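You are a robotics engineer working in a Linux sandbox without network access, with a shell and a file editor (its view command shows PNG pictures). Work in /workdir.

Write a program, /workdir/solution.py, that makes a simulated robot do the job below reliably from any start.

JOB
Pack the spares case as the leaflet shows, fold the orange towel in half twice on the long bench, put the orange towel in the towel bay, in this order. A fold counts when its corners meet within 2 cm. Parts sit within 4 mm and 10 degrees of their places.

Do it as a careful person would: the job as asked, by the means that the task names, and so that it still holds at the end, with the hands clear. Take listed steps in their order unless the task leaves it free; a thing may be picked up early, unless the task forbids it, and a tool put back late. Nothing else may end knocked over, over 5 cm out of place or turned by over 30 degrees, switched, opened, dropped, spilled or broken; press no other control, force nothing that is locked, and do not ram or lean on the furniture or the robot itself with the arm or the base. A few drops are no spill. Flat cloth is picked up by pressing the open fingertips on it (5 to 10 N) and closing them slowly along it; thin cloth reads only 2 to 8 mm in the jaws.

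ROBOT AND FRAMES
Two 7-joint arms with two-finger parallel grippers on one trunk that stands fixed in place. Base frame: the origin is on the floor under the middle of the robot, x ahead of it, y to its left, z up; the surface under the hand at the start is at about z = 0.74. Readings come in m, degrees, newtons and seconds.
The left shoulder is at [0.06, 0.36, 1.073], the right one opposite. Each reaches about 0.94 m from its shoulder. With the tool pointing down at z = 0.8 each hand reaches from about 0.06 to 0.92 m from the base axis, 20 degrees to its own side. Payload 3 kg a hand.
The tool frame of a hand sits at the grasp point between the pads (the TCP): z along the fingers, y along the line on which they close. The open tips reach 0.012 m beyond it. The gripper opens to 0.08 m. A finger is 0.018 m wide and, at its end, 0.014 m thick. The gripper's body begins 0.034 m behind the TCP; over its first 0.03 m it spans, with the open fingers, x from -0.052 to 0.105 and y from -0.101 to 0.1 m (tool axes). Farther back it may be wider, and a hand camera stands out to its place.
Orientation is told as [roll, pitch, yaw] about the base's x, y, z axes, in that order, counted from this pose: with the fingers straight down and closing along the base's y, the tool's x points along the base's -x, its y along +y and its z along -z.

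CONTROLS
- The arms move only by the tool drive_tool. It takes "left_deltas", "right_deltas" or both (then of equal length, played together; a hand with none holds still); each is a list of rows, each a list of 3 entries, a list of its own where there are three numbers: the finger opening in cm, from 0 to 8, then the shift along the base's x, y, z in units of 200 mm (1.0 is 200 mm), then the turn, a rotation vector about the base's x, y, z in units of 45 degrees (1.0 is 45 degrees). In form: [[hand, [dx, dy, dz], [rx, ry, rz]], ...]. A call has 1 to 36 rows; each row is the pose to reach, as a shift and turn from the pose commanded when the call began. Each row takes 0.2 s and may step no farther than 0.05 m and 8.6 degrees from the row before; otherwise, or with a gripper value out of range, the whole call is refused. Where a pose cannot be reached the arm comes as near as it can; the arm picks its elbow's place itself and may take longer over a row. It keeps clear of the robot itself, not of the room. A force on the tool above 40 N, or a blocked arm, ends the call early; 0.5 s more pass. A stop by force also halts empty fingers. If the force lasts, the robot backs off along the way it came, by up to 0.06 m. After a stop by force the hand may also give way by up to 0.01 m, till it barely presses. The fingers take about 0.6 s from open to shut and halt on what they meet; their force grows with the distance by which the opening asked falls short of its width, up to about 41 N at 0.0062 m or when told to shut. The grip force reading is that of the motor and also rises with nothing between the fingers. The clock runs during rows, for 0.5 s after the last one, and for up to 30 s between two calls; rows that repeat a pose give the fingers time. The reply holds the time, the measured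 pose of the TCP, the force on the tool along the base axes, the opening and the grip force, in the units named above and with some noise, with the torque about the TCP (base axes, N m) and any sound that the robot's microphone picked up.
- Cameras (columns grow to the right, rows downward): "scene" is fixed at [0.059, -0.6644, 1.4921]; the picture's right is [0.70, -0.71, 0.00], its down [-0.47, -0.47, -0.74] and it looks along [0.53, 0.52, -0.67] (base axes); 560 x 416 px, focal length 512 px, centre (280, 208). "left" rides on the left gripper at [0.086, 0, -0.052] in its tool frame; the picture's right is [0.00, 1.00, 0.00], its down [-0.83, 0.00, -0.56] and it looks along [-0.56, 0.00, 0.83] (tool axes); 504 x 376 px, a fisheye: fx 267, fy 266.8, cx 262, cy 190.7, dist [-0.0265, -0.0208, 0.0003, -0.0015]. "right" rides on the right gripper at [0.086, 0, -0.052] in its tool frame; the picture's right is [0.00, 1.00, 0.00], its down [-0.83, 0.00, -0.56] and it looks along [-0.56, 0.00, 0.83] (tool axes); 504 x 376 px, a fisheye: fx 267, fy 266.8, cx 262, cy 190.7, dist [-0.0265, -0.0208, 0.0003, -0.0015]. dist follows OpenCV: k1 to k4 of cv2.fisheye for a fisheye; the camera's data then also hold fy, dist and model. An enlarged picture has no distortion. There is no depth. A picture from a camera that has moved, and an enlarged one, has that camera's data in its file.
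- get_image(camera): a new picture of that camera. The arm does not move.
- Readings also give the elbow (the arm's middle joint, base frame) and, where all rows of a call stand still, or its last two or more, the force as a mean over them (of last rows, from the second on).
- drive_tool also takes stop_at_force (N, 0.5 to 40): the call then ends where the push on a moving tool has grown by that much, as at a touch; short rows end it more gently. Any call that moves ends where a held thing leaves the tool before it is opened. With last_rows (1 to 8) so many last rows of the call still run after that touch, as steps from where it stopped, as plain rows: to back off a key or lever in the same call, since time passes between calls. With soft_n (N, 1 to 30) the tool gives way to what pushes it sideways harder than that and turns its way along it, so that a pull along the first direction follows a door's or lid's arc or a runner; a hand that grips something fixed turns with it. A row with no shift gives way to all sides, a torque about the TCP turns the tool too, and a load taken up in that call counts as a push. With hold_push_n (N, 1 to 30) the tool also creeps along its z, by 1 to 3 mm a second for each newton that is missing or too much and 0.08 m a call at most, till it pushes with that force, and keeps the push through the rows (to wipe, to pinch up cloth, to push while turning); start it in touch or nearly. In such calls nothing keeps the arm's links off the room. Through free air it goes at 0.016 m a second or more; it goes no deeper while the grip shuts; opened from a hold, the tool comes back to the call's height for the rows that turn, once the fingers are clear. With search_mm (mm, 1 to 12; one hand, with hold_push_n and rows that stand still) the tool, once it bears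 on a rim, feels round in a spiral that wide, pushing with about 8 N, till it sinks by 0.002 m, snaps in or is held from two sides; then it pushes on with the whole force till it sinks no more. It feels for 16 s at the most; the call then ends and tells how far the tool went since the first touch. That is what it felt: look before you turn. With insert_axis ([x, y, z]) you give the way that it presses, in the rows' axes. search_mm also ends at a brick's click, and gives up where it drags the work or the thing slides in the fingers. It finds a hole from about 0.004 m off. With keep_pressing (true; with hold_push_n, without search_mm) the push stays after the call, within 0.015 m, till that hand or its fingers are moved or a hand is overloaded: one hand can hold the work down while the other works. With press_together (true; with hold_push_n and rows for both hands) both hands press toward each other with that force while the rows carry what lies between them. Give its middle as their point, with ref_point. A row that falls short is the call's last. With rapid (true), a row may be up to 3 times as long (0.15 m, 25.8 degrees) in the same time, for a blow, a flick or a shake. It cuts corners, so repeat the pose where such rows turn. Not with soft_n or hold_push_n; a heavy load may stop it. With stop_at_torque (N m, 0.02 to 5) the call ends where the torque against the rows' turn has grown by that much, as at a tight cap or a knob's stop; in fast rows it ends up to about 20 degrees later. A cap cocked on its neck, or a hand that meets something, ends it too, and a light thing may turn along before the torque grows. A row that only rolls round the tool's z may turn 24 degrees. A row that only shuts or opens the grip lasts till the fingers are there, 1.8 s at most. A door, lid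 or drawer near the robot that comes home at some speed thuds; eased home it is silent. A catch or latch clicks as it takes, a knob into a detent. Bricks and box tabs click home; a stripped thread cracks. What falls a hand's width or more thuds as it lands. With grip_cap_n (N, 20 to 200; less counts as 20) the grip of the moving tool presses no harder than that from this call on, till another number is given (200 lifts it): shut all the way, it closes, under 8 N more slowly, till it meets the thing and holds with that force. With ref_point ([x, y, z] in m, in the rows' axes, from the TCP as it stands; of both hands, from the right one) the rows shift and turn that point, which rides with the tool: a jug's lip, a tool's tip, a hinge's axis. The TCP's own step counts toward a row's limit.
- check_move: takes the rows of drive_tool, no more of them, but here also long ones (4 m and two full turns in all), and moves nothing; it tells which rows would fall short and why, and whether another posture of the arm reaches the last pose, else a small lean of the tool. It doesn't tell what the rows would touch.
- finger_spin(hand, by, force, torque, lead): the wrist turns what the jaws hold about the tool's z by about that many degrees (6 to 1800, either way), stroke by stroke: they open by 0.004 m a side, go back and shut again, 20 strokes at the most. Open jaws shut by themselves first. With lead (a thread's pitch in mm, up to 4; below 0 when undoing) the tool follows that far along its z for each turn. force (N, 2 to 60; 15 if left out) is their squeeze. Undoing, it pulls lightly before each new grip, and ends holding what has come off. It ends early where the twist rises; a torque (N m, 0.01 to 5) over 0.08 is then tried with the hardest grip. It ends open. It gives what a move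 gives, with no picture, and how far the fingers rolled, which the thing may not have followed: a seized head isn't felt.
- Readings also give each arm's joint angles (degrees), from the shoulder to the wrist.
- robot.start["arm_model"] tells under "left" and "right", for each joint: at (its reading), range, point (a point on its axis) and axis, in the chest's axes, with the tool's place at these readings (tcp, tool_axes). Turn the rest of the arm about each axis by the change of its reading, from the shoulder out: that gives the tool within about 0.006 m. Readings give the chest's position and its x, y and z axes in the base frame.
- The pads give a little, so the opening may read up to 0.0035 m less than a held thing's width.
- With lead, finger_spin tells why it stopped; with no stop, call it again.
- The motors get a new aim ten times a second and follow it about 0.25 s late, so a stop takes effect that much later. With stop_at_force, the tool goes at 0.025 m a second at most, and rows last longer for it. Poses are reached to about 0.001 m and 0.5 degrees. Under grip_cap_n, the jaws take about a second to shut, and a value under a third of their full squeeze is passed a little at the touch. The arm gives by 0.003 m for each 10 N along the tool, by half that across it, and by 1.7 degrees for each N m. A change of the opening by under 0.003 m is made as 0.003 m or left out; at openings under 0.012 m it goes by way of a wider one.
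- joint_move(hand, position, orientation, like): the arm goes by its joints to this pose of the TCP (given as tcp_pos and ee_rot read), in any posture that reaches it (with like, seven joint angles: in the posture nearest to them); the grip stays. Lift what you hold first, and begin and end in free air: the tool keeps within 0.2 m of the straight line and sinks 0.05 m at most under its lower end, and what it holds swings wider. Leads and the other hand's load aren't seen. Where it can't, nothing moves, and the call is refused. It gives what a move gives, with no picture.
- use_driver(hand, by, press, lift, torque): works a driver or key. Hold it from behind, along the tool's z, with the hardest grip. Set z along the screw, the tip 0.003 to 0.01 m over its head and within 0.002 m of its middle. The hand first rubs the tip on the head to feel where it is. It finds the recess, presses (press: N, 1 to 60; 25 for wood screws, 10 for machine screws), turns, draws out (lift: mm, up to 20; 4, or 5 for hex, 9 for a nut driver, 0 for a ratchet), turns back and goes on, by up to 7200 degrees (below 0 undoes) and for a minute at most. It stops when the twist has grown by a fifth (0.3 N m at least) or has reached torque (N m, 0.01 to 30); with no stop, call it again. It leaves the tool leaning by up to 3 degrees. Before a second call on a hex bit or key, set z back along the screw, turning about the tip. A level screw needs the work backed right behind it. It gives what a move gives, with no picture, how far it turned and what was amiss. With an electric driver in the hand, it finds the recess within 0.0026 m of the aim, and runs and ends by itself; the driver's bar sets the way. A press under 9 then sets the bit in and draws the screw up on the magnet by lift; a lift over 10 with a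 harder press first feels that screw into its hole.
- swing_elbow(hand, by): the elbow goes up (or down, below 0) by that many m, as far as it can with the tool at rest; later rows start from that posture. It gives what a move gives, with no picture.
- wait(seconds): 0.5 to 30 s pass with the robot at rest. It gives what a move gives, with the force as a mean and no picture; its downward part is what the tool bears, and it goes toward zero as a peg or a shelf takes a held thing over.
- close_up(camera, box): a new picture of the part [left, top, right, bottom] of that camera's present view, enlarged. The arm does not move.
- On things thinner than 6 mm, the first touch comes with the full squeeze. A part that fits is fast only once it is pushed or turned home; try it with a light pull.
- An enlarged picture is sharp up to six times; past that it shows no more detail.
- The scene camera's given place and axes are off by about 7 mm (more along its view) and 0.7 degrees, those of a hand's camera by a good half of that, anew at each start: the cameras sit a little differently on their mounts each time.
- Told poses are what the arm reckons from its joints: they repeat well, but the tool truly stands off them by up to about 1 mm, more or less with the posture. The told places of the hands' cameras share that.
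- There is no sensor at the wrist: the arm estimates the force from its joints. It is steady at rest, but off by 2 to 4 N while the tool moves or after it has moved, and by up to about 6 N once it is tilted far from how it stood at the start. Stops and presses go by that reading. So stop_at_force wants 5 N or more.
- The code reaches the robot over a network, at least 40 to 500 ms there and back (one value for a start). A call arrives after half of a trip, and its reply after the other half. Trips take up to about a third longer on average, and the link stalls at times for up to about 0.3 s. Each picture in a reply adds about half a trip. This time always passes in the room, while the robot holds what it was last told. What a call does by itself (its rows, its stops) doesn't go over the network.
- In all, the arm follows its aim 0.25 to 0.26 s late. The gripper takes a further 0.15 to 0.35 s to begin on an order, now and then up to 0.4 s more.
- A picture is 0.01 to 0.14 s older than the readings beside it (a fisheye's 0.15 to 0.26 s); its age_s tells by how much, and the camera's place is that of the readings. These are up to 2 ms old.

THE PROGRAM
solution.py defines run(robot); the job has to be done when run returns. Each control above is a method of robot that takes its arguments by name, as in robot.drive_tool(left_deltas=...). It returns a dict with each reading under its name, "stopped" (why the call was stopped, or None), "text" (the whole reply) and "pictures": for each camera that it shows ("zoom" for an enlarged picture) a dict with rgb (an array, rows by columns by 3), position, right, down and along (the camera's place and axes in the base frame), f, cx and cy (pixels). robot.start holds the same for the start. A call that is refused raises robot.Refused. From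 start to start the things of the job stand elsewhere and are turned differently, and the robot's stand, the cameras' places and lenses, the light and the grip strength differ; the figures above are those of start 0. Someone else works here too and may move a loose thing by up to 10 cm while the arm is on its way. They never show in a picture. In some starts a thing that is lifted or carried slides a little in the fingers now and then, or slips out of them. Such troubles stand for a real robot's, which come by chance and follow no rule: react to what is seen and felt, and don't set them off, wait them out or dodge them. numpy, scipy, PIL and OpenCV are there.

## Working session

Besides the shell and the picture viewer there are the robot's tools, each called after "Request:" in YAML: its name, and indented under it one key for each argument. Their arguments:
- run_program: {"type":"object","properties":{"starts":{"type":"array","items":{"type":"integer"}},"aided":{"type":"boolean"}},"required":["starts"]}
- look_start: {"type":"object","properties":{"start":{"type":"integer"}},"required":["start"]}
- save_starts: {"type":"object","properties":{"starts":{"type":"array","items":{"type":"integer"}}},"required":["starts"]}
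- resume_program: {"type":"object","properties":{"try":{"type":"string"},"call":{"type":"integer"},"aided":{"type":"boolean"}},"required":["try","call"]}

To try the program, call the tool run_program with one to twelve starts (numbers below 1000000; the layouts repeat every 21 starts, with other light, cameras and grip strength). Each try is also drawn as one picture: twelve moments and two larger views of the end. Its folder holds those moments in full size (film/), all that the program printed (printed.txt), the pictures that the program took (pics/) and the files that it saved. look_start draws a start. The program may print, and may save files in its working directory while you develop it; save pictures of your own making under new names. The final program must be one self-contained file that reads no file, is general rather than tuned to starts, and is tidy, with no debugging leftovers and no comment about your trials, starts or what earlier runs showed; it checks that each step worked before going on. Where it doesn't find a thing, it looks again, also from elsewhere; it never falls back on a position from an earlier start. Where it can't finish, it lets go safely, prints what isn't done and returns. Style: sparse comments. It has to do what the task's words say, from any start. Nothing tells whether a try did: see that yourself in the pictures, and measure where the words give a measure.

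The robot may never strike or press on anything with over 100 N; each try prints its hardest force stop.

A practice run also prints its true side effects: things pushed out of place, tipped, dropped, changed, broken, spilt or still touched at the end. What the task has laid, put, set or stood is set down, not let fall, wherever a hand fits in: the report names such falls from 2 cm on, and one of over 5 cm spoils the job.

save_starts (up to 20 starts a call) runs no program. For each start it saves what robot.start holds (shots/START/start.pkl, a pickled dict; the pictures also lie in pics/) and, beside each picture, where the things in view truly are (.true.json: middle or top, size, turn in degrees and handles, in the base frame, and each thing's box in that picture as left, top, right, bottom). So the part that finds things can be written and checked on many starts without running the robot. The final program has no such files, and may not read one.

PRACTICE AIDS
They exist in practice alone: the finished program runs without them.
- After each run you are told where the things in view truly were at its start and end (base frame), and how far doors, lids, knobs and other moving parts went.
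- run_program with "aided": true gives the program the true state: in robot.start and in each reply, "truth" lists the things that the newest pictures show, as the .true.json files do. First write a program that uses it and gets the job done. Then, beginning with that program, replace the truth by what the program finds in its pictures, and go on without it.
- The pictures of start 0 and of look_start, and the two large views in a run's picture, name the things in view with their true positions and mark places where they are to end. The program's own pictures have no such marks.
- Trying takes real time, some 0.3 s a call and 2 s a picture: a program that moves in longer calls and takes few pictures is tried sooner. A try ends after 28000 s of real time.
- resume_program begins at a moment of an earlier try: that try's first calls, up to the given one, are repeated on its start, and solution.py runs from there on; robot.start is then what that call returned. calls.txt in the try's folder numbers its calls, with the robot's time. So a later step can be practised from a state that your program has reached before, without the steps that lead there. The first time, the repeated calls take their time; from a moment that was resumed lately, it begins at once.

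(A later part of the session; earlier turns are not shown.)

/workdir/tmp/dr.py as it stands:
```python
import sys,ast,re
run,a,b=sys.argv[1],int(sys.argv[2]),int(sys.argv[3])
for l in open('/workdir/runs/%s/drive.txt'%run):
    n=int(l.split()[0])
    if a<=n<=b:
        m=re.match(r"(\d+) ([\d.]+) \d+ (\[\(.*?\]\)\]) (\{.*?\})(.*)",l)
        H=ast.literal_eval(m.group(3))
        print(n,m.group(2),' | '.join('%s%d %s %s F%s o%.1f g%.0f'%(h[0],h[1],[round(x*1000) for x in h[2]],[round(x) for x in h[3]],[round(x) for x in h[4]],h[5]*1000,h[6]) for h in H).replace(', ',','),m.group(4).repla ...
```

```bash
cd /workdir; for k in 20 0; do echo == $k; grep -v ' confirm \| find \| held \| case sup\|unwind\|picked\|placed\|PLAN t\|PACKED' runs/093_start$k/log.txt | cut -c1-175; done
```

```text
== 20
[124]   lower left 0.8 [0.2, 0.5, 0.1] stopped in row 3 (right hand): the force on the tool changed by as muc
[140] PLAN none valve stopper c[ 0.4415 -0.0601  0.7558] tilt 179.8 sc 0.94 con 0.77 m 0.68 odds -0.10 sup 0.77 | err [ 1.5 -0.1  0.8] ttilt 180
[140] SEARCH valve stopper
[146] PLAN none valve stopper c[ 0.4409 -0.0595  0.7559] tilt 179.7 sc 0.91 con 0.72 m 0.74 odds -0.10 sup 0.74 | err [0.9 0.5 0.9] ttilt 180
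[146] SEARCH valve stopper
[162] SEARCH valve stopper
[189] SEARCH valve stopper
[207] FAILED valve stopper t=477
[235] INSPECT
[241] INSPECTED ['valve stopper'] t=545
[241] END linesp 0.9/0 sealpo 1.5/0 greapo 2.5/0 moutmo 2.4/0 markbe 1.5/0 defobo 1.8/0 valvin 2.0/0 valvst 362.7/180 inflni 1.4/0 torcba 1.6/0
[243] SEARCH valve stopper
[263] SEARCH valve stopper
[271] SEARCH valve stopper
[279] FAILED valve stopper t=651
[279] INSPECT
[285] INSPECTED ['valve stopper'] t=663
[285] END linesp 0.9/0 sealpo 1.5/0 greapo 2.5/0 moutmo 2.4/0 markbe 1.5/0 defobo 1.8/0 valvin 2.0/0 valvst 362.7/180 inflni 1.4/0 torcba 1.6/0
[285] HOME (array([ 0.54 , -0.172,  0.74 ]), np.float64(90.34056110202823))
[291] LOOK 1 t=684 [ 0.586 -0.178] sides [164 219 129 196] stray 30 TRUE d [ 39  95 102 160 218 245] z [ 3  3 39  3]
[291]   spread_by_edge False
[295]   lift True [('r', [0.663, -0.235], 0.0051)]
[295]   lay to [ 0.552 -0.174] 90 sense -1 span 0.00
[298]   spread_by_tip None
[304] LOOK 1 t=718 [ 0.508 -0.162] sides [282 256 226 233] stray 58 TRUE d [151 243 264 268 302 345] z [6 6 5 3]
[315]   lift False [('l', [0.54, -0.041], 0.0401), ('r', [0.373, -0.219], 0.0397)]
[315]   spread_by_edge True
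[322] LOOK 1 t=775 [ 0.507 -0.162] sides [284 250 246 231] stray 56 TRUE d [161 241 264 270 303 350] z [6 7 5 3]
[328]   lift True [('l', [0.542, -0.041], 0.0045), ('r', [0.361, -0.179], 0.0044)]
[328]   lay to [ 0.544 -0.174] 90 sense -1 span 0.24
[333]   spread_by_edge True
[340] LOOK 1 t=830 [ 0.541 -0.173] sides [280 275 275 279] stray 5 TRUE d [274 275 276 276 388 390] z [6 5 4 3]
[340]   plan cost 0.88 way 1 end 91
[340]   FLAT sil-true [[3, 1], [3, -1]]
[343] FOLD FAILED t=844
[349] LOOK 1 t=852 [ 0.541 -0.173] sides [280 275 275 279] stray 5 TRUE d [274 275 276 276 388 390] z [6 5 4 3]
[349]   plan cost 0.88 way 1 end 91
[349]   FLAT sil-true [[3, 1], [4, 0]]
[353] FOLD FAILED t=870
[359] LOOK 1 t=879 [ 0.541 -0.173] sides [280 275 275 279] stray 4 TRUE d [274 275 276 276 388 390] z [6 5 4 3]
[359]   plan cost 0.88 way 1 end 91
[359]   FLAT sil-true [[3, 1], [3, -1]]
[363] FOLD FAILED t=898
[369] LOOK 1 t=906 [ 0.541 -0.173] sides [281 275 275 279] stray 4 TRUE d [274 275 276 276 388 390] z [6 5 4 3]
[369]   plan cost 0.88 way 1 end 91
[369]   FLAT sil-true [[2, 2], [3, -2]]
[372] FOLD FAILED t=921
[378] LOOK 1 t=930 [ 0.541 -0.173] sides [280 276 275 279] stray 5 TRUE d [274 275 276 276 388 390] z [6 5 4 3]
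[378]   plan cost 0.88 way 1 end 91
[378]   FLAT sil-true [[2, 0], [3, -2]]
[381] FOLD FAILED t=943
[387] LOOK 1 t=952 [ 0.541 -0.173] sides [280 275 275 279] stray 5 TRUE d [274 275 276 276 388 390] z [6 5 4 3]
[387]   plan cost 0.88 way 1 end 91
[387]   FLAT sil-true [[2, 1], [3, -1]]
[391] FOLD FAILED t=971
[397] LOOK 1 t=980 [ 0.541 -0.173] sides [280 276 275 279] stray 4 TRUE d [274 275 276 276 388 390] z [6 5 4 3]
[397]   plan cost 0.88 way 1 end 91
[397]   FLAT sil-true [[3, 1], [4, -1]]
[400] FOLD FAILED t=995
[406] LOOK 1 t=1004 [ 0.541 -0.173] sides [280 276 275 279] stray 5 TRUE d [274 275 276 276 388 390] z [6 5 4 3]
[406]   plan cost 0.88 way 1 end 91
[406]   FLAT sil-true [[3, 0], [3, -2]]
[413]   lift False [('l', [0.421, -0.067], 0.05), ('r', [0.425, -0.281], 0.0496)]
[413] FOLD FAILED t=1025
[420] LOOK 1 t=1038 [ 0.539 -0.176] sides [281 276 262 282] stray 8 TRUE d [265 266 277 277 382 385] z [6 5 3 3]
[420]   plan cost 0.96 way 1 end 89
[420]   FLAT sil-true [[2, 1], [4, 0]]
[425]   lift True [('l', [0.42, -0.077], 0.0041), ('r', [0.427, -0.279], 0.0064)]
[435] LOOK 2 t=1077 [ 0.606 -0.172] sides [144 283 123 282] stray 9 TRUE d [  9  19 263 268 277 281] z [ 4  4 12  7]
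[435]   STRIP est [[4, -6], [13, 11]] gap 13.9 TRUE [[4, -8], [14, 13]] A moved [[0, -1], [0, 1]] err [[1, -1], [1, 1], [0, 1], [1, 3]]
[438]   lift True [('r', [0.61, -0.29], 0.0083)]
[447] LOOK 4 t=1109 [ 0.605 -0.099] sides [134 135 147 137] stray 6 TRUE d [ 2  9 10 16 18 19] z [21  4  9 15]
[447]   STACK est [[4, -7], [8, -5], [1, -15]] gap 15.5 15.5 TRUE [[4, -8], [-2, 0], [-9, -17]] gap 19.2 A'-aim [-1, -6] A moved [6, 1]
[447] FOLDED t=1109
[457]   lift True [('r', [0.604, -0.122], 0.0155)]
[467] LOOK 4 t=1164 [ 0.577 -0.49 ] sides [108 157 147 139] stray 15 TRUE d [15 17 17 29 32 43] z [25 10 14 20]
[467]   in_bay True
[467]   STACK est [[4, 1], [8, 3], [22, 11]] gap 24.0 28.5 TRUE [[-15, 3], [-31, 9], [-43, -3]] gap 43.3
[467]   put_away False
[473] LOOK 1 t=1173 [ 0.58  -0.489] sides [110 155 151 147] stray 15 TRUE d [15 17 17 29 32 43] z [25 10 14 20]
[473]   spread_by_edge False
[477]   lift True [('r', [0.529, -0.513], 0.0084)]
[477]   lay to [ 0.552 -0.174] 90 sense -1 span 0.00
[480]   spread_by_tip None
[486] LOOK 1 t=1218 [ 0.459 -0.195] sides [149 139 144 185] stray 43 TRUE d [29 30 45 53 53 61] z [20  7 10 17]
[486]   spread_by_edge False
[494]   lift False [('l', [0.517, -0.226], 0.0449)]
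[494]   spread_by_tip None
[501] LOOK 1 t=1262 [ 0.463 -0.196] sides [156 139 139 183] stray 42 TRUE d [30 32 41 51 52 59] z [21  6 16 15]
[501]   spread_by_edge False
[506]   lift True [('l', [0.486, -0.149], 0.0026)]
[506]   lay to [ 0.519 -0.174] 102 sense -1 span 0.00
[509]   spread_by_tip None
[516] LOOK 1 t=1305 [ 0.498 -0.162] sides [319 131 297 159] stray 30 TRUE d [ 75 103 133 230 249 348] z [3 8 8 3]
[516]   spread_by_edge False
[521]   lift True [('l', [0.382, -0.232], 0.005)]
[521]   lay to [ 0.519 -0.174] 102 sense -1 span 0.00
[525]   spread_by_tip None
[532] LOOK 1 t=1355 [ 0.477 -0.186] sides [223 177 287 237] stray 42 TRUE d [123 173 206 257 266 345] z [11  3  3  3]
[539]   lift True [('l', [0.521, -0.092], 0.0043), ('r', [0.342, -0.226], 0.0043)]
[539]   lay to [ 0.544 -0.174] 90 sense -1 span 0.24
[544]   spread_by_edge True
[544] END linesp 0.9/0 sealpo 1.5/0 greapo 2.5/0 moutmo 2.4/0 markbe 1.5/0 defobo 1.8/0 valvin 2.0/0 valvst 360.9/180 inflni 1.4/0 torcba 1.6/0
[544] END towel TRUE d [272 272 276 276 388 388] z [3 3 3 3] t 1401.0 real 1839.2357428073883
== 0
[56]   lower left 3.7 [-5.1, -2.0, 0.1] stopped in row 4 (right hand): the force on the tool changed by as muc
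[95]   lower left 3.8 [-0.7, -3.3, -0.5] stopped in row 4 (right hand): the force on the tool changed by as muc
[102] TROUBLE in pick : the part is not gripped
[104] SEARCH mouthpiece
[120] SEARCH mouthpiece
[129] SEARCH mouthpiece
[202] TROUBLE in search : the mouthpiece is not in sight
[202] TROUBLE in pack : the mouthpiece is not in sight
[239] SEARCH valve insert
[245] PLAN none valve insert c[ 0.4812 -0.3105  0.7553] tilt 178.1 sc 0.40 con 0.64 m -0.21 odds -0.15 sup 0.67 | err [-0.8 -0.5 -1.7] ttilt 0
[245] SEARCH valve insert
[306] INSPECT
[312] INSPECTED ['mouthpiece'] t=624
[312] END linesp 1.0/0 sealpo 1.0/0 greapo 0.3/0 moutmo 512.1/72 markbe 2.3/0 defobo 1.2/0 valvin 0.7/0 valvst 0.7/0 inflni 2.4/0 torcba 0.6/0
[312] SEARCH mouthpiece
[330]   lower left 2.9 [0.8, 0.2, 3.4] stopped in row 4 (left hand): the force on the tool changed by as much
[342]   lower left 2.9 [0.8, -0.3, 2.2] stopped in row 4 (left hand): the force on the tool changed by as much
[354]   lower left 3.1 [0.3, 1.3, 0.3] stopped in row 4 (left hand): the force on the tool changed by as much
[366]   lower left 2.9 [0.1, 0.3, 0.6] stopped in row 4 (left hand): the force on the tool changed by as much
[378]   lower left 2.6 [-0.2, -1.2, 2.9] stopped in row 4 (left hand): the force on the tool changed by as much
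[390]   lower left 3.2 [1.9, 0.6, 2.3] stopped in row 4 (left hand): the force on the tool changed by as much
[403]   lower left 2.8 [0.7, -0.2, 0.9] stopped in row 4 (left hand): the force on the tool changed by as much
[407] SEARCH mouthpiece
[415] SEARCH mouthpiece
[486] TROUBLE in search : the mouthpiece is not in sight
[486] TROUBLE in pack : the mouthpiece is not in sight
[487] INSPECT
[493] INSPECTED ['mouthpiece'] t=990
[493] END linesp 1.0/0 sealpo 1.0/0 greapo 0.3/0 moutmo 525.5/72 markbe 2.3/0 defobo 1.2/0 valvin 0.7/0 valvst 0.7/0 inflni 2.4/0 torcba 0.6/0
[493] HOME (array([ 0.54 , -0.052,  0.74 ]), np.float64(99.92098217513006))
[499] LOOK 1 t=1009 [ 0.599 -0.058] sides [189 194  68 252] stray 42 TRUE d [ 36 101 102 131 212 226] z [ 3  3 40  3]
[499]   spread_by_edge False
[503]   lift True [('r', [0.662, -0.129], 0.0048)]
[503]   lay to [ 0.535 -0.045] 100 sense -1 span 0.00
[506]   spread_by_tip None
[512] LOOK 1 t=1050 [ 0.517 -0.041] sides [244 363  25 288] stray 25 TRUE d [124 156 208 270 276 360] z [3 3 7 3]
[519]   lift True [('l', [0.473, 0.05], 0.0038), ('r', [0.662, -0.085], 0.0038)]
[519]   lay to [ 0.537 -0.056] 100 sense 1 span 0.24
[523]   spread_by_edge True
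[530] LOOK 1 t=1094 [ 0.542 -0.06 ] sides [272 272 281 273] stray 24 TRUE d [247 273 274 276 372 384] z [4 4 4 3]
[538]   lift True [('l', [0.624, 0.076], 0.0043), ('r', [0.669, -0.153], 0.0043)]
[538]   lay to [ 0.537 -0.056] 100 sense 1 span 0.24
[542]   spread_by_edge True
[549] LOOK 1 t=1148 [ 0.543 -0.055] sides [273 274 275 272] stray 7 TRUE d [262 270 272 277 381 384] z [3 3 3 3]
[549]   plan cost 0.83 way 10 end 101
[549]   FLAT sil-true [[1, -3], [-2, -2]]
[556]   lift False [('l', [0.417, 0.035], 0.0499), ('r', [0.447, -0.18], 0.0502)]
[556] FOLD FAILED t=1168
[563] LOOK 1 t=1179 [ 0.547 -0.056] sides [250 267 279 278] stray 12 TRUE d [233 268 273 274 364 377] z [6 3 3 3]
[574]   lift False [('l', [0.447, 0.047], 0.0401), ('r', [0.46, -0.18], 0.0401)]
[574]   spread_by_edge True
[581] LOOK 1 t=1218 [ 0.541 -0.057] sides [253 269 277 278] stray 12 TRUE d [239 261 275 275 363 380] z [6 4 3 3]
[588]   lift True [('l', [0.623, 0.076], 0.0041), ('r', [0.653, -0.158], 0.0043)]
[588]   lay to [ 0.537 -0.056] 100 sense 1 span 0.24
[592]   spread_by_edge True
[599] LOOK 1 t=1269 [ 0.545 -0.049] sides [246 271 273 275] stray 44 TRUE d [234 271 273 278 372 374] z [3 3 3 3]
[605]   lift True [('l', [0.446, 0.066], 0.0041), ('r', [0.453, -0.169], 0.0048)]
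[605]   lay to [ 0.543 -0.054] 100 sense -1 span 0.24
[609]   spread_by_edge True
[616] LOOK 1 t=1316 [ 0.538 -0.053] sides [266 273 281 272] stray 7 TRUE d [259 272 274 275 381 384] z [3 4 3 3]
[616]   plan cost 0.87 way 11 end 103
[616]   FLAT sil-true [[0, -2], [1, -2]]
[624]   lift False [('l', [0.408, 0.032], 0.0499), ('r', [0.442, -0.177], 0.0494)]
[624] FOLD FAILED t=1337
[631] LOOK 1 t=1348 [ 0.536 -0.054] sides [270 274 270 273] stray 7 TRUE d [262 264 268 274 375 380] z [12  5  3  3]
[631]   plan cost 0.87 way 11 end 102
[631]   FLAT sil-true [[-1, -2], [1, -1]]
[635]   lift True [('l', [0.406, 0.028], 0.0058), ('r', [0.448, -0.178], 0.0046)]
[645] LOOK 2 t=1378 [ 0.599 -0.034] sides [133 282 138 287] stray 12 TRUE d [ 10  12 263 272 274 284] z [ 8  3  3 11]
[645]   STRIP est [[13, 0], [12, 2]] gap 15.8 TRUE [[9, 4], [12, 4]] A moved [[3, -6], [3, 1]] err [[-5, 5], [-1, 2], [0, -1], [-1, 0]]
[648]   lift True [('r', [0.628, -0.147], 0.0091)]
[656] END linesp 1.0/0 sealpo 1.0/0 greapo 0.3/0 moutmo 579.4/84 markbe 2.3/0 defobo 1.2/0 valvin 0.7/0 valvst 0.7/0 inflni 2.4/0 torcba 0.6/0
[656] END towel TRUE d [ 2  7  7  9 14 16] z [24 26  3  8] t 1401.9 real 1854.9291570186615
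```

```bash
cd /workdir; sed -i 's/m.group(5)\[:60\]/m.group(5)[:int(sys.argv[4]) if len(sys.argv)>4 else 60]/' tmp/dr.py; python3 tmp/dr.py 093_start20 305 316 260; echo; python3 tmp/dr.py 093_start20 340 344 300; echo;  python3 tmp/dr.py 093_start20 349 354 300; echo; python3 tmp/dr.py 093_start20 406 414 300; echo;  python3 tmp/dr.py 093_start0 549 557 300;
```

```text
305 725.0 l18 [540,30,920] [0,0,-133] F[0,-1,2] o38.3 g0 | r18 [374,-289,919] [14,19,49] F[1,0,0] o40.0 g0 {}   
308 735.5 l6 [539,-41,782] [0,0,-133] F[0,0,0] o38.3 g0 | r6 [373,-219,782] [0,0,47] F[0,0,0] o40.0 g0 {}   
309 737.8 l3 [540,-41,757] [0,0,-133] F[0,2,3] o38.3 g0 {stop_at_force: 6}  stopped in row 3 (left hand): the force on the tool changed by as much as was asked; the commanded pose now lies on the row's line, as far along as the tool got 
310 740.0 r3 [373,-219,756] [0,0,47] F[0,1,2] o40.0 g0 {stop_at_force: 6}  stopped in row 3 (right hand): the force on the tool changed by as much as was asked; the commanded pose now lies on the row's line, as far along as the tool got 
311 749.3 l11 [541,-42,756] [0,0,-133] F[0,-2,7] o4.4 g31 | r11 [374,-219,756] [0,0,47] F[1,0,6] o0.0 g2 {hold_push_n: 7}   
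312 750.8 l3 [540,-41,780] [0,0,-133] F[0,2,0] o4.3 g31 | r3 [373,-220,778] [0,0,47] F[0,1,-1] o0.0 g0 {}   
313 752.0 l1 [541,-42,763] [0,0,-133] F[0,0,1] o4.3 g31 | r1 [374,-219,762] [0,0,47] F[0,0,0] o0.0 g0 {}   
314 759.0 l6 [541,-42,762] [0,0,-133] F[0,0,1] o40.1 g0 | r6 [374,-219,762] [0,0,47] F[0,0,0] o39.7 g0 {}   
315 761.2 l3 [542,-42,899] [0,0,-133] F[1,-1,1] o40.1 g0 | r3 [375,-218,900] [0,0,47] F[-1,0,-1] o39.7 g0 {}   
316 766.4 l18 [400,629,1051] [0,0,0] F[1,1,1] o40.1 g0 {}   

341 836.7 l15 [418,4,919] [3,-22,-90] F[2,2,1] o50.3 g0 | r15 [424,-351,921] [15,0,92] F[1,2,0] o49.5 g0 {}   
342 839.1 l7 [420,-66,787] [3,-22,-90] F[-1,-1,2] o50.5 g1 | r7 [427,-280,785] [-3,0,90] F[1,0,-1] o49.5 g0 {}  stopped in row 7 (left hand): the force on the tool passed its limit at 40 N (the readings are from after the stop); the commanded pose is now the measured one 
343 843.6 l18 [398,630,1049] [0,0,0] F[1,-2,-1] o50.3 g0 | r18 [399,-631,1050] [0,0,0] F[1,0,0] o49.5 g0 {}   
344 847.2 r12 [505,-248,1061] [11,16,23] F[1,0,0] o79.5 g0 {}   

350 859.5 l15 [419,4,920] [3,-22,-90] F[-2,3,1] o50.3 g0 | r15 [425,-352,920] [16,0,91] F[2,2,1] o49.5 g0 {}   
352 865.8 l7 [419,-66,787] [3,-22,-90] F[1,0,4] o50.3 g0 | r7 [427,-281,786] [-3,0,91] F[3,0,-2] o49.5 g0 {}  stopped in row 7 (left hand): the force on the tool passed its limit at 40 N (the readings are from after the stop); the commanded pose is now the measured one 
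353 870.4 l18 [398,630,1049] [0,0,0] F[2,-2,2] o50.3 g0 | r18 [399,-630,1051] [0,0,0] F[0,1,0] o49.5 g0 {}   
354 874.1 r12 [504,-250,1061] [11,16,23] F[0,0,0] o79.5 g0 {}   

407 1010.1 l15 [420,4,920] [3,-22,-91] F[-1,2,2] o50.3 g0 | r15 [423,-351,920] [15,0,91] F[0,2,0] o49.5 g0 {}   
408 1012.5 l7 [422,-67,771] [3,-22,-90] F[-2,2,10] o50.3 g0 | r7 [426,-281,771] [-3,0,91] F[1,1,0] o49.5 g0 {}   
409 1016.7 l16 [441,-67,763] [9,-22,-92] F[-1,0,1] o0.0 g23 | r16 [444,-282,755] [-8,0,91] F[-4,1,10] o4.6 g31 {hold_push_n: 8}   
410 1018.5 l3 [466,-66,790] [4,-22,-90] F[-2,-2,1] o0.0 g23 | r3 [469,-282,780] [-3,0,91] F[-1,0,-1] o4.6 g31 {}   
411 1019.7 l1 [440,-67,768] [3,-22,-91] F[-1,1,2] o0.0 g23 | r1 [445,-282,762] [-3,0,91] F[0,0,1] o4.6 g31 {}   
412 1023.3 l6 [441,-67,768] [3,-22,-91] F[-1,1,2] o50.0 g0 | r6 [445,-281,762] [-3,0,91] F[0,2,-1] o49.6 g0 {}   
413 1024.9 l3 [441,-67,899] [3,-22,-90] F[-2,0,-1] o50.0 g0 | r3 [445,-281,899] [-3,0,91] F[0,2,-2] o49.6 g0 {}   
414 1029.1 l16 [399,630,1051] [0,0,0] F[3,1,-1] o50.0 g0 {}   

550 1153.7 l13 [416,106,920] [3,0,-80] F[1,0,1] o50.4 g0 | r13 [447,-250,920] [3,0,100] F[0,-1,0] o49.7 g0 {}   
551 1155.7 l7 [417,34,772] [3,0,-80] F[1,-2,4] o50.4 g0 | r7 [448,-179,769] [-3,0,100] F[-1,-3,-1] o49.7 g0 {}   
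552 1160.4 l16 [437,39,764] [8,0,-80] F[0,-1,2] o0.0 g30 | r16 [467,-177,754] [-8,0,100] F[-1,-2,5] o4.3 g41 {hold_push_n: 8}   
553 1161.6 l3 [462,43,790] [3,0,-80] F[-1,-1,1] o0.0 g30 | r3 [491,-172,780] [-3,0,100] F[-1,-1,0] o4.3 g41 {}   
554 1163.2 l1 [437,39,770] [3,0,-80] F[2,-1,2] o0.0 g30 | r1 [467,-177,760] [-3,0,100] F[-1,-1,-1] o4.3 g41 {}   
555 1166.5 l6 [437,38,770] [3,0,-80] F[1,-1,2] o49.9 g0 | r6 [467,-177,760] [-3,0,100] F[-2,-2,-2] o50.2 g0 {}   
556 1168.5 l3 [438,38,900] [3,0,-80] F[-1,0,2] o49.9 g0 | r3 [467,-177,900] [-3,0,100] F[0,-4,0] o50.2 g0 {}   
557 1172.0 l14 [399,630,1050] [0,0,0] F[2,-1,2] o49.9 g0 {}   
```

```bash
cd /workdir; cat src/30_site.py; python3 tmp/dr.py 093_start0 564 574 40; echo; python3 tmp/dr.py 093_start0 617 621 40; echo;  python3 tmp/dr.py 093_start0 632 636 40; python3 tmp/dr.py 093_start20 421 426 40
```

```text
# ---------------------------------------------------------------- the bench and what stands on it

BENCH_HALF, BOARD_HALF, CASE_HALF, LEAFLET_HALF = (0.95, 0.399), (0.08, 0.155), (0.098, 0.176), (0.21, 0.095)
BOARD_TOP, FLOOR, FOAM, RIM = BENCH + 0.008, BENCH + 0.005, BENCH + 0.017, BENCH + 0.03
BAY, FOAM_MIDDLE, FOAM_HALF = np.array([0, 0.082, FLOOR]), np.array([0, -0.091, 0]), np.array([0.094, 0.08])


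class Slab:
    """A rectangle on the bench; its own frame keeps the base frame's heights."""

    def __init__(self, centre, yaw, half):
        self.centre, self.yaw, self.half = at(centre, 0), yaw, np.array(half)
        self.axes = spin(yaw)

    def world(self, points):
        return np.asarray(points) @ self.axes.T + self.centre

    def local(self, points):
        return (points - self.centre) @ self.axes

    def distance(self, points):
        d = np.abs(self.local(points)[..., :2]) - self.half
        return norm(np.maximum(d, 0)) + np.minimum(d.max(-1), 0)

    def corners(self, z):
        return self.world(box_corners([*-self.half, z], [*self.half, z]))

    def border(self, z, spacing=0.008):
        return self.world(rounded_box(*self.half, 0.002, spacing)[0] + z * UP)


class Site:
    """Where things are. The case's y points to its towel bay, the bench's and the leaflet's away from the robot."""

    def __init__(self, bench, board, case, leaflet, wood):
        self.bench, self.board, self.case, self.leaflet, self.wood = bench, board, case, leaflet, wood
        self.parts = {}
        self.towel = np.zeros((0, 3))

    def seat(self, shape):
        """A shape in its pocket."""
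        return Part(shape, self.case.world(at(shape.pocket, FLOOR + shape.height / 2)), self.case.axes)

    def seated(self, part):
        seat = self.seat(part.shape)
        askew = 0 if part.shape.round else 90 - abs(90 - angle(part.axes[:, 0], seat.axes[:, 0]))
        return norm(part.centre - seat.centre) < 0.005 and max(part.tilt(), askew) < 7

    def leaflet_face(self):
        return self.leaflet.world([[x, -0.095 + 0.134 * t, BENCH + 0.265 * t]
                                   for x in np.linspace(-0.21, 0.21, 22) for t in np.linspace(0, 1, 16)])

    def leaflet_hull(self):
        return self.leaflet.world([[x, y, z] for x in (-0.225, 0.225)
                                   for y, z in ((-0.105, BENCH), (0.11, BENCH), (0.04, BENCH + 0.28))])

    def obstacles(self):
        divider = [[x, -0.009, RIM] for x in np.arange(-0.09, 0.1, 0.008)]
        points = [self.case.border(RIM), self.case.border(RIM - 0.012), self.case.world(divider)]
        points += [Slab(self.board.centre, self.board.yaw, self.board.half - inset).border(BOARD_TOP) for inset in (0, 0.02)]
        if self.leaflet:
            points.append(self.leaflet_face())
        return np.concatenate(points + [part.skin() for part in self.parts.values()])

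    def room(self, points):
        """The distance to the nearest thing that stands on the bench, or to its edge."""
        slabs = [slab.distance(points) for slab in (self.board, self.case, self.leaflet) if slab]
        return np.min(slabs + [-self.bench.distance(points)], axis=0)

    def spots(self, spacing=0.015):
        """A grid of free points on the bench in front of the robot."""
        grid = np.array([[x, y, BENCH] for x in np.arange(0.3, 0.85, spacing) for y in np.arange(-0.4, 0.3, spacing)])
        return grid[self.room(grid) > 0.03]
564 1184.2 l13 [446,117,920] [0,0,-92] F[1,-1,1] o39.8 g0 | r13 [460,-250,921] [0,8,98] F[-2,-2,-1] o40.1 g0 {}   
565 1186.2 l6 [447,47,782] [0,0,-91] F[0,-1,3] o39.8 g0 | r6 [460,-180,781] [0,8,97] F[-1,0,1] o40.1 g0 {}   
566 1187.6 l3 [447,47,772] [0,0,-91] F[0,0,3] o39.6 g0 {stop_at_force: 6}  stopped in row 2 (left hand): the force
567 1188.7 l3 [447,47,772] [0,0,-91] F[0,-1,3] o39.8 g0 {stop_at_force: 6}  stopped in row 1 (left hand): the force
568 1189.7 l2 [448,47,770] [0,0,-91] F[0,-1,2] o39.8 g0 {stop_at_force: 6}  stopped in row 1 (left hand): the force
569 1191.7 r3 [460,-180,757] [0,8,97] F[-1,-3,3] o40.1 g0 {stop_at_force: 6}  stopped in row 3 (right hand): the forc
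570 1199.7 l11 [447,48,756] [0,0,-91] F[0,0,7] o0.0 g32 | r11 [461,-180,756] [0,8,97] F[0,-4,7] o4.1 g16 {hold_push_n: 7}   
571 1201.6 l3 [447,48,780] [0,0,-92] F[-1,-3,0] o0.0 g31 | r3 [459,-181,778] [0,8,97] F[-1,-2,1] o4.1 g16 {}   
572 1202.4 l1 [447,48,763] [0,0,-91] F[-1,0,2] o0.0 g32 | r1 [461,-180,763] [0,8,97] F[0,-3,0] o4.1 g16 {}   
573 1204.4 l6 [446,48,762] [0,0,-91] F[0,0,2] o40.1 g0 | r6 [461,-180,763] [0,8,97] F[0,-3,-1] o40.1 g0 {}   
574 1206.3 l3 [446,48,900] [0,0,-92] F[1,1,-1] o40.1 g0 | r3 [462,-181,900] [0,8,97] F[0,-2,-2] o40.1 g0 {}   

617 1321.0 l13 [407,102,920] [3,0,-79] F[1,1,2] o49.9 g0 | r13 [441,-247,921] [5,1,101] F[-1,-2,1] o49.7 g0 {}   
619 1327.6 l7 [407,33,769] [3,0,-79] F[2,-1,2] o49.9 g0 | r7 [442,-177,770] [-3,0,101] F[0,-1,-2] o49.7 g0 {}   
620 1330.1 l16 [407,32,758] [3,0,-79] F[2,1,2] o43.9 g0 | r16 [443,-177,754] [-3,0,101] F[1,-3,2] o43.7 g0 {hold_push_n: 8}  stopped in row 8 (right hand): the forc
621 1331.8 l3 [432,36,785] [3,0,-79] F[0,0,0] o0.0 g32 | r3 [467,-173,781] [-3,0,101] F[-1,-4,-2] o2.4 g41 {}   

632 1354.0 l13 [406,99,920] [3,0,-79] F[2,0,1] o49.9 g0 | r13 [449,-246,920] [3,1,101] F[2,-2,0] o49.4 g0 {}   
633 1356.8 l7 [406,28,770] [3,0,-79] F[1,-2,1] o49.9 g0 | r7 [447,-178,770] [-3,0,101] F[0,-2,0] o49.4 g0 {}   
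634 1360.0 l16 [411,29,755] [4,0,-79] F[2,0,2] o24.0 g0 | r16 [455,-176,755] [-4,0,101] F[1,-2,3] o18.2 g2 {hold_push_n: 8}  stopped in row 12 (right hand): the for
635 1361.2 l3 [436,34,782] [3,0,-79] F[-1,0,2] o5.8 g30 | r3 [479,-171,781] [-3,0,101] F[0,-2,-1] o4.6 g41 {}   
636 1363.9 l7 [590,77,776] [-30,0,-79] F[2,0,0] o5.5 g30 | r7 [636,-131,776] [30,0,101] F[3,0,-1] o4.1 g40 {}   
421 1044.4 l15 [420,-7,920] [3,-22,-91] F[-1,0,3] o50.0 g0 | r15 [427,-349,920] [12,0,90] F[0,-1,-1] o49.6 g0 {}   
423 1051.5 l7 [420,-77,770] [3,-22,-90] F[-2,0,2] o50.0 g0 | r7 [427,-279,769] [-3,0,90] F[1,1,-1] o49.6 g0 {}   
424 1056.8 l16 [440,-82,757] [9,-22,-93] F[0,0,7] o4.1 g27 | r16 [448,-279,756] [-8,0,90] F[-1,0,5] o7.3 g6 {hold_push_n: 8}   
425 1058.3 l3 [465,-80,782] [3,-22,-91] F[0,0,0] o4.1 g27 | r3 [473,-278,780] [-3,0,90] F[0,0,0] o6.4 g4 {}   
426 1060.5 l7 [626,-59,777] [-32,-19,-78] F[0,-4,2] o4.1 g27 | r7 [622,-273,776] [30,0,91] F[0,5,0] o6.4 g4 {}   
```

```bash
cd /workdir; python3 tmp/dr.py 093_start0 620 620 400;python3 tmp/dr.py 093_start0 634 634 400; grep -c . runs/093_start0/drive.txt; grep -h "passed its limit" runs/0[89]*/drive.txt | cut -c1-220 | tail -30; cat src/55_packing.py
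```

```text
620 1330.1 l16 [407,32,758] [3,0,-79] F[2,1,2] o43.9 g0 | r16 [443,-177,754] [-3,0,101] F[1,-3,2] o43.7 g0 {hold_push_n: 8}  stopped in row 8 (right hand): the force on the tool passed its limit at 40 N (the readings are from after the stop); the commanded pose is now the measured one 
634 1360.0 l16 [411,29,755] [4,0,-79] F[2,0,2] o24.0 g0 | r16 [455,-176,755] [-4,0,101] F[1,-2,3] o18.2 g2 {hold_push_n: 8}  stopped in row 12 (right hand): the force on the tool passed its limit at 40 N (the readings are from after the stop); the commanded pose is now the measured one 
448
664 1611.3 1304 [('l', 16, [0.4196, 0.1769, 0.7548], [4.2, 0.0, -88.1], [-0.9, 2.4, 6.1], 0.0234, 0.0, [18.7, 22.9, 0.7, 151.2, -41.9, 2.6, -27.0]), ('r', 16, [0.4126, -0.0324, 0.7549], [-4.6, 0.3, 91.9], [-0.5, -0.4, 4.
620 1330.1 1725 [('l', 16, [0.4074, 0.0315, 0.758], [3.3, 0.0, -79.2], [1.5, 0.7, 1.6], 0.0439, 0.1, [17.7, 29.6, 19.8, 137.0, -44.2, 17.3, -1.7]), ('r', 16, [0.443, -0.1771, 0.7543], [-3.3, 0.2, 101.1], [1.0, -2.7, 1.6]
634 1360.0 1775 [('l', 16, [0.4113, 0.029, 0.7554], [3.9, -0.1, -78.9], [2.4, 0.0, 2.3], 0.024, 0.5, [17.3, 30.5, 20.0, 135.9, -46.8, 17.6, 0.7]), ('r', 16, [0.4549, -0.1757, 0.7548], [-4.0, 0.1, 101.2], [1.3, -1.5, 2.8]
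342 839.1 975 [('l', 7, [0.4202, -0.0661, 0.787], [3.3, -22.3, -90.5], [-0.9, -1.0, 1.7], 0.0505, 0.9, [33.0, 31.5, 21.0, 130.1, 52.9, 1.3, -93.3]), ('r', 7, [0.4266, -0.2803, 0.7852], [-2.7, 0.2, 90.2], [0.8, -0.3, -1.0
352 865.8 1004 [('l', 7, [0.4189, -0.0656, 0.7866], [2.9, -21.9, -90.0], [1.3, 0.5, 4.0], 0.0503, 0.0, [18.6, 34.0, 26.9, 134.9, -4.3, -2.5, -45.9]), ('r', 7, [0.4267, -0.2807, 0.7861], [-2.7, 0.1, 91.0], [2.6, -0.1, -2.
362 893.1 1032 [('l', 7, [0.42, -0.067, 0.7867], [2.9, -21.7, -90.3], [0.5, 0.9, 2.3], 0.0503, 0.1, [19.2, 34.0, 26.8, 134.5, -1.5, -2.0, -48.4]), ('r', 7, [0.4248, -0.2799, 0.7868], [-2.4, 0.1, 90.6], [-1.0, 0.0, -0.5],
371 915.8 1055 [('l', 7, [0.4209, -0.0665, 0.7866], [2.7, -21.8, -90.3], [1.2, -0.6, 2.2], 0.0503, 0.0, [19.4, 33.9, 27.1, 134.3, 2.3, -1.7, -51.9]), ('r', 7, [0.4245, -0.2812, 0.7861], [-2.2, 0.4, 90.8], [0.7, 1.0, -0.4
380 938.6 1078 [('l', 7, [0.4239, -0.0685, 0.7852], [2.2, -22.3, -90.0], [0.7, -1.5, 3.7], 0.0503, 0.0, [19.1, 34.6, 27.9, 133.4, 6.7, -1.3, -55.8]), ('r', 7, [0.4236, -0.2811, 0.7714], [-2.7, 0.0, 90.6], [-0.1, 0.9, -0.
390 966.2 1105 [('l', 7, [0.4216, -0.068, 0.7867], [3.0, -22.0, -90.3], [1.0, 0.9, 0.3], 0.0503, 0.1, [21.1, 33.7, 26.9, 134.0, 10.3, -2.0, -58.3]), ('r', 7, [0.4243, -0.2789, 0.786], [-2.3, 0.4, 90.8], [1.0, -0.7, -0.3]
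399 989.8 1127 [('l', 7, [0.4239, -0.0692, 0.7849], [2.1, -22.4, -90.1], [0.0, 0.2, 1.0], 0.0503, 0.0, [20.7, 34.3, 27.8, 133.0, 15.5, -1.1, -63.2]), ('r', 7, [0.4243, -0.2812, 0.774], [-2.9, -0.1, 90.8], [0.0, 0.2, -0.5
# ---------------------------------------------------------------- packing the case

class Packer:
    """Takes the parts to their pockets, by way of the bench where one move will not do."""

    def __init__(self, rig, site):
        self.rig, self.site = rig, site
        self.packed, self.set_down, self.shunned, self.doubted = set(), set(), [], []
        self.last_seen, self.case_known, self.rechecked = {}, False, set()

    # Keeping track of the parts and the case

    def note(self, shape, part):
        site = self.site
        self.packed.discard(shape)
        if not part:
            self.last_seen[shape] = site.parts.pop(shape).centre if shape in site.parts else self.last_seen.get(shape)
            return
        site.parts[shape] = part
        if shape in self.set_down and site.seated(part):
            self.packed.add(shape)

    def update(self, views, middle, reach):
        """Check the known parts against some pictures, and seek the others in them."""
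        for view in views:
            weigh(view, self.site)
        for a, b in itertools.combinations(self.doubted, 2):
            if a.shape is b.shape and norm(a.centre - b.centre) < 0.015:
                explain(a, views)
        for shape in sorted(SHAPES, key=lambda shape: (shape not in self.packed, MATERIALS.index(shape.key))):
            part = self.site.parts.get(shape)
            if part and shape not in self.packed and sum(view.sees(view.project(part.skin())).all() for view in views) > 1:
                part = confirm(part, self.site, views)
                self.note(shape, part)
            if not part:
                part = find_part(shape, self.site, views, middle, reach)
                self.note(shape, part)
            if part:
                explain(part, views)

    def survey(self):
        rig, site = self.rig, self.site
        middle = at(site.board.centre, BENCH + 0.02) + 0.04 * site.bench.axes[:, 0]
        views = circle(rig, "left", middle, 0.4, [middle + k * 0.11 * site.board.axes[:, 1] for k in (-1, 1)], 0.2)
        site.board, _ = snap_slab(site.board, views, rectangle(BOARD_HALF, BOARD_TOP), [0.008, 0.004, 0.002, 0.0015],
                                  mount=rig.mount["left"])
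        self.update(views, site.board.centre, 0.36)

    def survey_case(self):
        """Find the case's exact place; returns the pictures of it."""
        rig, site = self.rig, self.site
        for attempt in range(3):
            if attempt:
                rig.park(*SIDE)
                self.move_case(look_round(rig, lambda mosaic: find_case(mosaic, site.bench)))
            middle = at(site.case.world(FOAM_MIDDLE), FOAM)
            views = circle(rig, "right", middle, 0.3, [middle], 0.13)
            mount = rig.mount["right"].copy()
            case, support = fit_case(site.case, [masked(view, site.parts.values()) for view in views], self.unpacked(), 0.03,
                                     None if self.packed else mount)
            if support > 0.35:
                rig.mount["right"], self.case_known = mount, True
                self.move_case(case)
                return views
        raise Trouble("the case is not in sight")

    def unpacked(self):
        return [shape for shape in SHAPES if shape not in self.packed]

    def move_case(self, case):
        old, self.site.case = self.site.case, case
        for shape, part in self.site.parts.items():
            if old.distance(part.centre) < 0:
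                self.site.parts[shape] = part.carried((old.centre, old.axes), (case.centre, case.axes))

    def search(self, shape):
        """Look where a part was last seen, then farther and farther from there."""
        site = self.site
        last = self.last_seen.get(shape)
        last = at(site.board.centre if last is None else last, BENCH + 0.02)
        places = [at(site.bench.world([x, y, 0]), BENCH + 0.02) for x in np.arange(-0.82, 0.2, 0.25) for y in (-0.29, -0.05)]
        for place in [last] + sorted(places, key=lambda place: norm(place - last)):
            hand = "left" if place[1] > 0 else "right"
            if norm((place - SHOULDER[hand])[:2]) < 0.9:
                self.update(circle(self.rig, hand, place, 0.33, [place], 0.17), place, 0.24)
            if shape in site.parts:
                return
        self.doubted.clear()
        raise Trouble(f"the {shape.name} is not in sight")

    def glance(self, hand, part):
        """Look closely at a part and note where it is now."""
        shape = part.shape
        view = self.rig.look(hand, part.centre, shape.height / 2 + 0.025)
        weigh(view, self.site)
        view = masked(view, self.site.parts.values(), part)
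        found = confirm(part, self.site, [view]) or find_part(shape, self.site, [view], part.centre, 0.05)
        if found:
            found = orient(found, view)
        else:
            self.doubted.append(part)
        self.note(shape, found)
        return found

    def examine(self, part, ways):
        """Glance at a part along the easiest of some ways."""
        eyes = part.centre + 0.24 * unit(ways)
        hand, eye = min(itertools.product(SIDE, eyes), key=lambda option: viewpoint(*option, part.centre, 0)[1])
        self.rig.park(OTHER[hand])
        self.rig.face(hand, eye, part.centre)
        return self.glance(hand, part)

    def inspect(self):
        """Look at all the pockets again, and closely at those in doubt."""
        site, views = self.site, self.survey_case()
        for view in views:
            weigh(view, site)
        for shape in [shape for shape in SHAPES if shape in self.packed]:
            seat = site.seat(shape)
            self.note(shape, confirm(seat, site, [masked(view, site.parts.values(), seat) for view in views]))
            for yaw in (180, 90, 270):
                if shape not in self.packed:
                    self.examine(seat, [UP + 0.4 * bearing(yaw + by) for by in (0, -40, 40)])

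    # Moving

    def travel(self, hand, terrain, pose, lift, load=np.zeros((0, 3)), grip=None):
        """Cross over all that is on the bench, no higher than need be, and stop at least some way above a pose."""
        rig, bench, start, routes = self.rig, self.site.bench, self.rig.pose(hand), []
        points = np.r_[terrain.SKIN + 0.06 * terrain.WAYS, load]
        (middle,), (turned,) = route(hand, start, pose, [0.5])
        for pull in (0, 0.1, 0.2):
            stops = [start, (middle - pull * bench.axes[:, 1], turned), pose]
            p, R = (np.concatenate(stack) for stack in zip(*[route(hand, *leg, np.linspace(0, 1, 20))
                                                            for leg in zip(stops, stops[1:])]))
            height = 0.025 - terrain.headroom(points @ R.transpose(0, 2, 1) + p[:, None] * [1, 1, 0])[:, 1].min()
            routes.append((height + pull * (0.4 if bench.distance(stops[1][0]) < -0.1 else 9), height, stops))
        _, height, (start, middle, end) = min(routes, key=lambda option: option[0])
        hover = max(pose[0][2] + lift, TALLEST - (points @ pose[1][2]).min())
        if start[0][2] < height - 0.01:
            self.rise(hand, height - start[0][2])
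            if len(load):
                self.check_grip(hand)
        stops = [(at(middle[0], max(height, (start[0][2] + hover) / 2)), middle[1]), (at(end[0], max(height, hover)), end[1])]
        stops += [(at(end[0], hover), end[1])] * int(height > hover + 0.02)
        rig.go({hand: stops}, grip=grip, rest=1)

    def lower(self, hand, pose, above=0.0, force=8):
        """Go over a pose, at least some way above it, and gently down; returns how far short the hand was held up."""
        rig, (p, R) = self.rig, pose
        for _ in range(2):
            start = rig.pose(hand)
            top = max(start[0][2] - p[2], above)
            over = at(start[0], p[2] + top), start[1]
            count = int(rows_needed(hand, over, (p + top * UP, R))) + 1
            poses = [over, *zip(*route(hand, over, (p + top * UP, R), np.arange(1, count + 1) / count))]
            heights = np.r_[np.arange(top - 0.005, 0.008, -0.005), np.arange(min(top, 0.008) - 0.002, 0, -0.002), 0]
            poses += [(p + height * UP, R) for height in heights]
            if not rig.drive({hand: [(*stop, rig.asked[hand]) for stop in poses]}, stop_at_force=force):
                return 0.0
            if rig.asked[hand] == 0 and not self.holding(hand):
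                break
            above = 0.0
        return rig.pose(hand)[0][2] - p[2]

    def feel_in(self, hand, pose):
        """Feel round the rim of a pocket till the part sinks; returns how far short of its pose the hand stays."""
        self.check_grip(hand)
        self.rig.set_grip([hand], [0] * 3, hold_push_n=6, search_mm=4, insert_axis=[0, 0, -1])
        return self.rig.pose(hand)[0][2] - pose[0][2]

    def rise(self, hand, by):
        p, R = self.rig.pose(hand)
        self.rig.move(hand, (p + min(by, 0.012) * UP, R), (p + by * UP, R), rest=1)

    def holding(self, hand):
        return self.rig.asked[hand] == 0 and self.rig.opening(hand) > 0.003

    def check_grip(self, hand):
        if not self.holding(hand):
            raise Trouble("the part has slipped out")

    def pick(self, part, terrain, move):
        """Returns the gripped part in the tool's frame, or None if it is not where it was thought to be."""
        rig, hand, shape = self.rig, move.hand, part.shape
        rig.park(OTHER[hand])
        rig.untwist(hand)
        self.travel(hand, terrain, move.pose, 0.06, grip=move.girth + 2 * PLAY)
        found = self.glance(hand, part)
        if not found or shape in self.packed or norm(found.centre - part.centre) > 0.006 or angle(found.axis, part.axis) > 12:
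            return None
        change = turn(swing(part.axis, found.axis)) if shape.round else found.axes @ part.axes.T
        move.pose = found.centre + change @ (move.pose[0] - part.centre), change @ move.pose[1]
        if self.lower(hand, move.pose) > 0.003:
            raise Trouble("something is in the way")
        rig.set_grip([hand], [0, 0])
        if not (0.5 * move.width if shape.soft else move.width - 0.005) < rig.opening(hand) < move.girth + 0.004:
            self.doubted.append(found)
            raise Trouble("the part is not gripped")
        p, R = rig.pose(hand)
        return Part(shape, (found.centre - p) @ R * [1, 0, 1], move.hold.R[0].T)

    def measure(self, move, held):
        """Look at the part in the hand and at the case below it; returns the part in the tool's frame."""
        rig, site, hand, shape = self.rig, self.site, move.hand, held.shape
        self.check_grip(hand)
        pose = rig.pose(hand)
        expected = held.carried(ORIGIN, pose)
        view = masked(rig.look(hand, expected.centre, shape.height / 2 + 0.018), site.parts.values(), expected)
        part = fit_held(expected, view, min((rig.opening(hand) + 0.0012) / move.width, 1) if shape.soft else 1)
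        if not move.goals.in_case:
            change = turn(swing(expected.axis, part.axis)) if part and angle(expected.axis, part.axis) > 8 else np.eye(3)
            return expected.carried(pose, (pose[0], change @ pose[1])).carried(pose, ORIGIN)
        part = part or expected
        view = masked(rig.look(hand, at(site.seat(shape).centre, FOAM), 0.075), [part, *site.parts.values()])
        case, support = snap_slab(site.case, [view], foam_edges(self.unpacked()), [0.003, 0.002, 0.0015], yellowness, firm=True)
        if support > 0.22:
            self.move_case(case)
        elif support < 0.1 or shape not in self.rechecked:
            self.rechecked.add(shape)
            self.case_known = False
            raise Trouble("the case may have moved")
        return part.carried(pose, ORIGIN)

    def aim(self, move, terrain, held):
        """The pose in which to let go of a part, given how it sits in the hand."""
        goals = pocket_goals(self.site, held.shape) if move.goals.in_case else move.goals
        hold = Holds(held.local(np.zeros((1, 3))), held.axes.T[None], move.hold.width, move.hold.girth, 0)
        p, R = (stack[0] for stack in hold.poses(goals.centres, goals.axes))
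        cost = goals.costs(move.hand, terrain, hold, lenient=True)[0]
        cost += 0.02 * angle(R[..., 0], move.goal[1][:, 0]) + 10 * norm((p - move.goal[0])[:, :2])
        if cost.min() > move.cost + 2.5:
            raise Trouble("the part has slid too far in the fingers")
        return p[cost.argmin()], R[cost.argmin()]

    def place(self, held, terrain, move):
        """Carry a gripped part to its goal; returns it as let go."""
        rig, hand, into_case = self.rig, move.hand, move.goals.in_case

        def gap():
            return (FOAM if into_case else BENCH) + 0.006 - held.carried(ORIGIN, move.goal).bottom()

        self.travel(hand, terrain, move.goal, 0.03, held.skin())
        for _ in range(3):
            self.check_grip(hand)
            self.lower(hand, (move.goal[0] + gap() * UP, move.goal[1]))
            held = self.measure(move, held)
            p, R = move.goal = self.aim(move, terrain, held)
            if into_case:
                if self.lower(hand, move.goal, gap() - 0.002, 6) < 0.003 or self.feel_in(hand, move.goal) < 0.003:
                    break
            elif self.lower(hand, (p - 0.003 * UP, R), gap(), 6) < 0.014:
                break
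        else:
            self.case_known = not into_case
            raise Trouble("the part does not go down")
        self.check_grip(hand)
        part = held.carried(ORIGIN, rig.pose(hand))
        rig.set_grip([hand], [move.girth + 2 * move.goals.play] * 2)
        self.rise(hand, 0.065)
        return self.site.seat(part.shape) if into_case else part.moved(np.r_[0, 0, BENCH - part.bottom(), 0, 0, 0])

    def give_up(self, shape, terrain, move):
        """Put a part that is still in the hand back where it came from, and forget where it is."""
        rig, hand = self.rig, move.hand
        if self.holding(hand) and rig.miss(hand, *move.pose) > 0.005:
            try:
                self.travel(hand, terrain, move.pose, 0.03, box_corners([-0.02] * 3, [0.02, 0.02, 0.06]))
            except Trouble:
                move.pose = at(rig.pose(hand)[0], BENCH + TIP), rig.pose(hand)[1]
            if self.holding(hand):
                self.lower(hand, move.pose, force=6)
        self.note(shape, None)
        if rig.asked[hand] == 0:
            self.last_seen[shape] = rig.pose(hand)[0]
            rig.set_grip([hand], [move.girth + 2 * PLAY] * 2)
        self.rise(hand, 0.08)
        self.shunned.append(move.pose)

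    def transfer(self, part):
        shape, terrain = part.shape, Terrain(self.site, part.shape)
        move = plan_move(self.site, terrain, part, self.shunned)
        if not move and self.site.seated(part):
            self.set_down.add(shape)
            self.note(shape, part)
            return
        if not move:
            self.doubted.append(part)
            self.note(shape, None)
            return
        try:
            held = self.pick(part, terrain, move)
            if held:
                del self.site.parts[shape]
                self.set_down.discard(shape)
                part = self.site.parts[shape] = self.place(held, terrain, move)
                if move.goals.in_case:
                    self.set_down.add(shape)
                    self.glance(move.hand, part)
        except FAULTS:
            self.give_up(shape, terrain, move)

    def pack(self, shape):
        for _ in range(10):
            if not self.case_known:
                self.survey_case()
            if shape not in self.site.parts:
                self.search(shape)
            if shape in self.packed:
                return
            part = self.site.parts[shape]
            if shape.key in TWO_FACED and 50 < part.tilt() < 130:
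                part = self.examine(part, [UP + end * part.axis for end in (1, -1)])
            if part:
                self.transfer(part)

    def pack_all(self):
        """Go through the leaflet's steps, then again for whatever a last look finds amiss; returns what is left."""
        for attempt in range(3):
            wanted = self.unpacked()
            for shape in wanted:
                try:
                    self.pack(shape)
                except FAULTS as trouble:
                    print(f"Passing over a part for now: {trouble}.")
                    self.rig.park(*SIDE)
            self.inspect()
            if not self.unpacked() or (attempt and self.unpacked() == wanted):
                break
        return self.unpacked()
```

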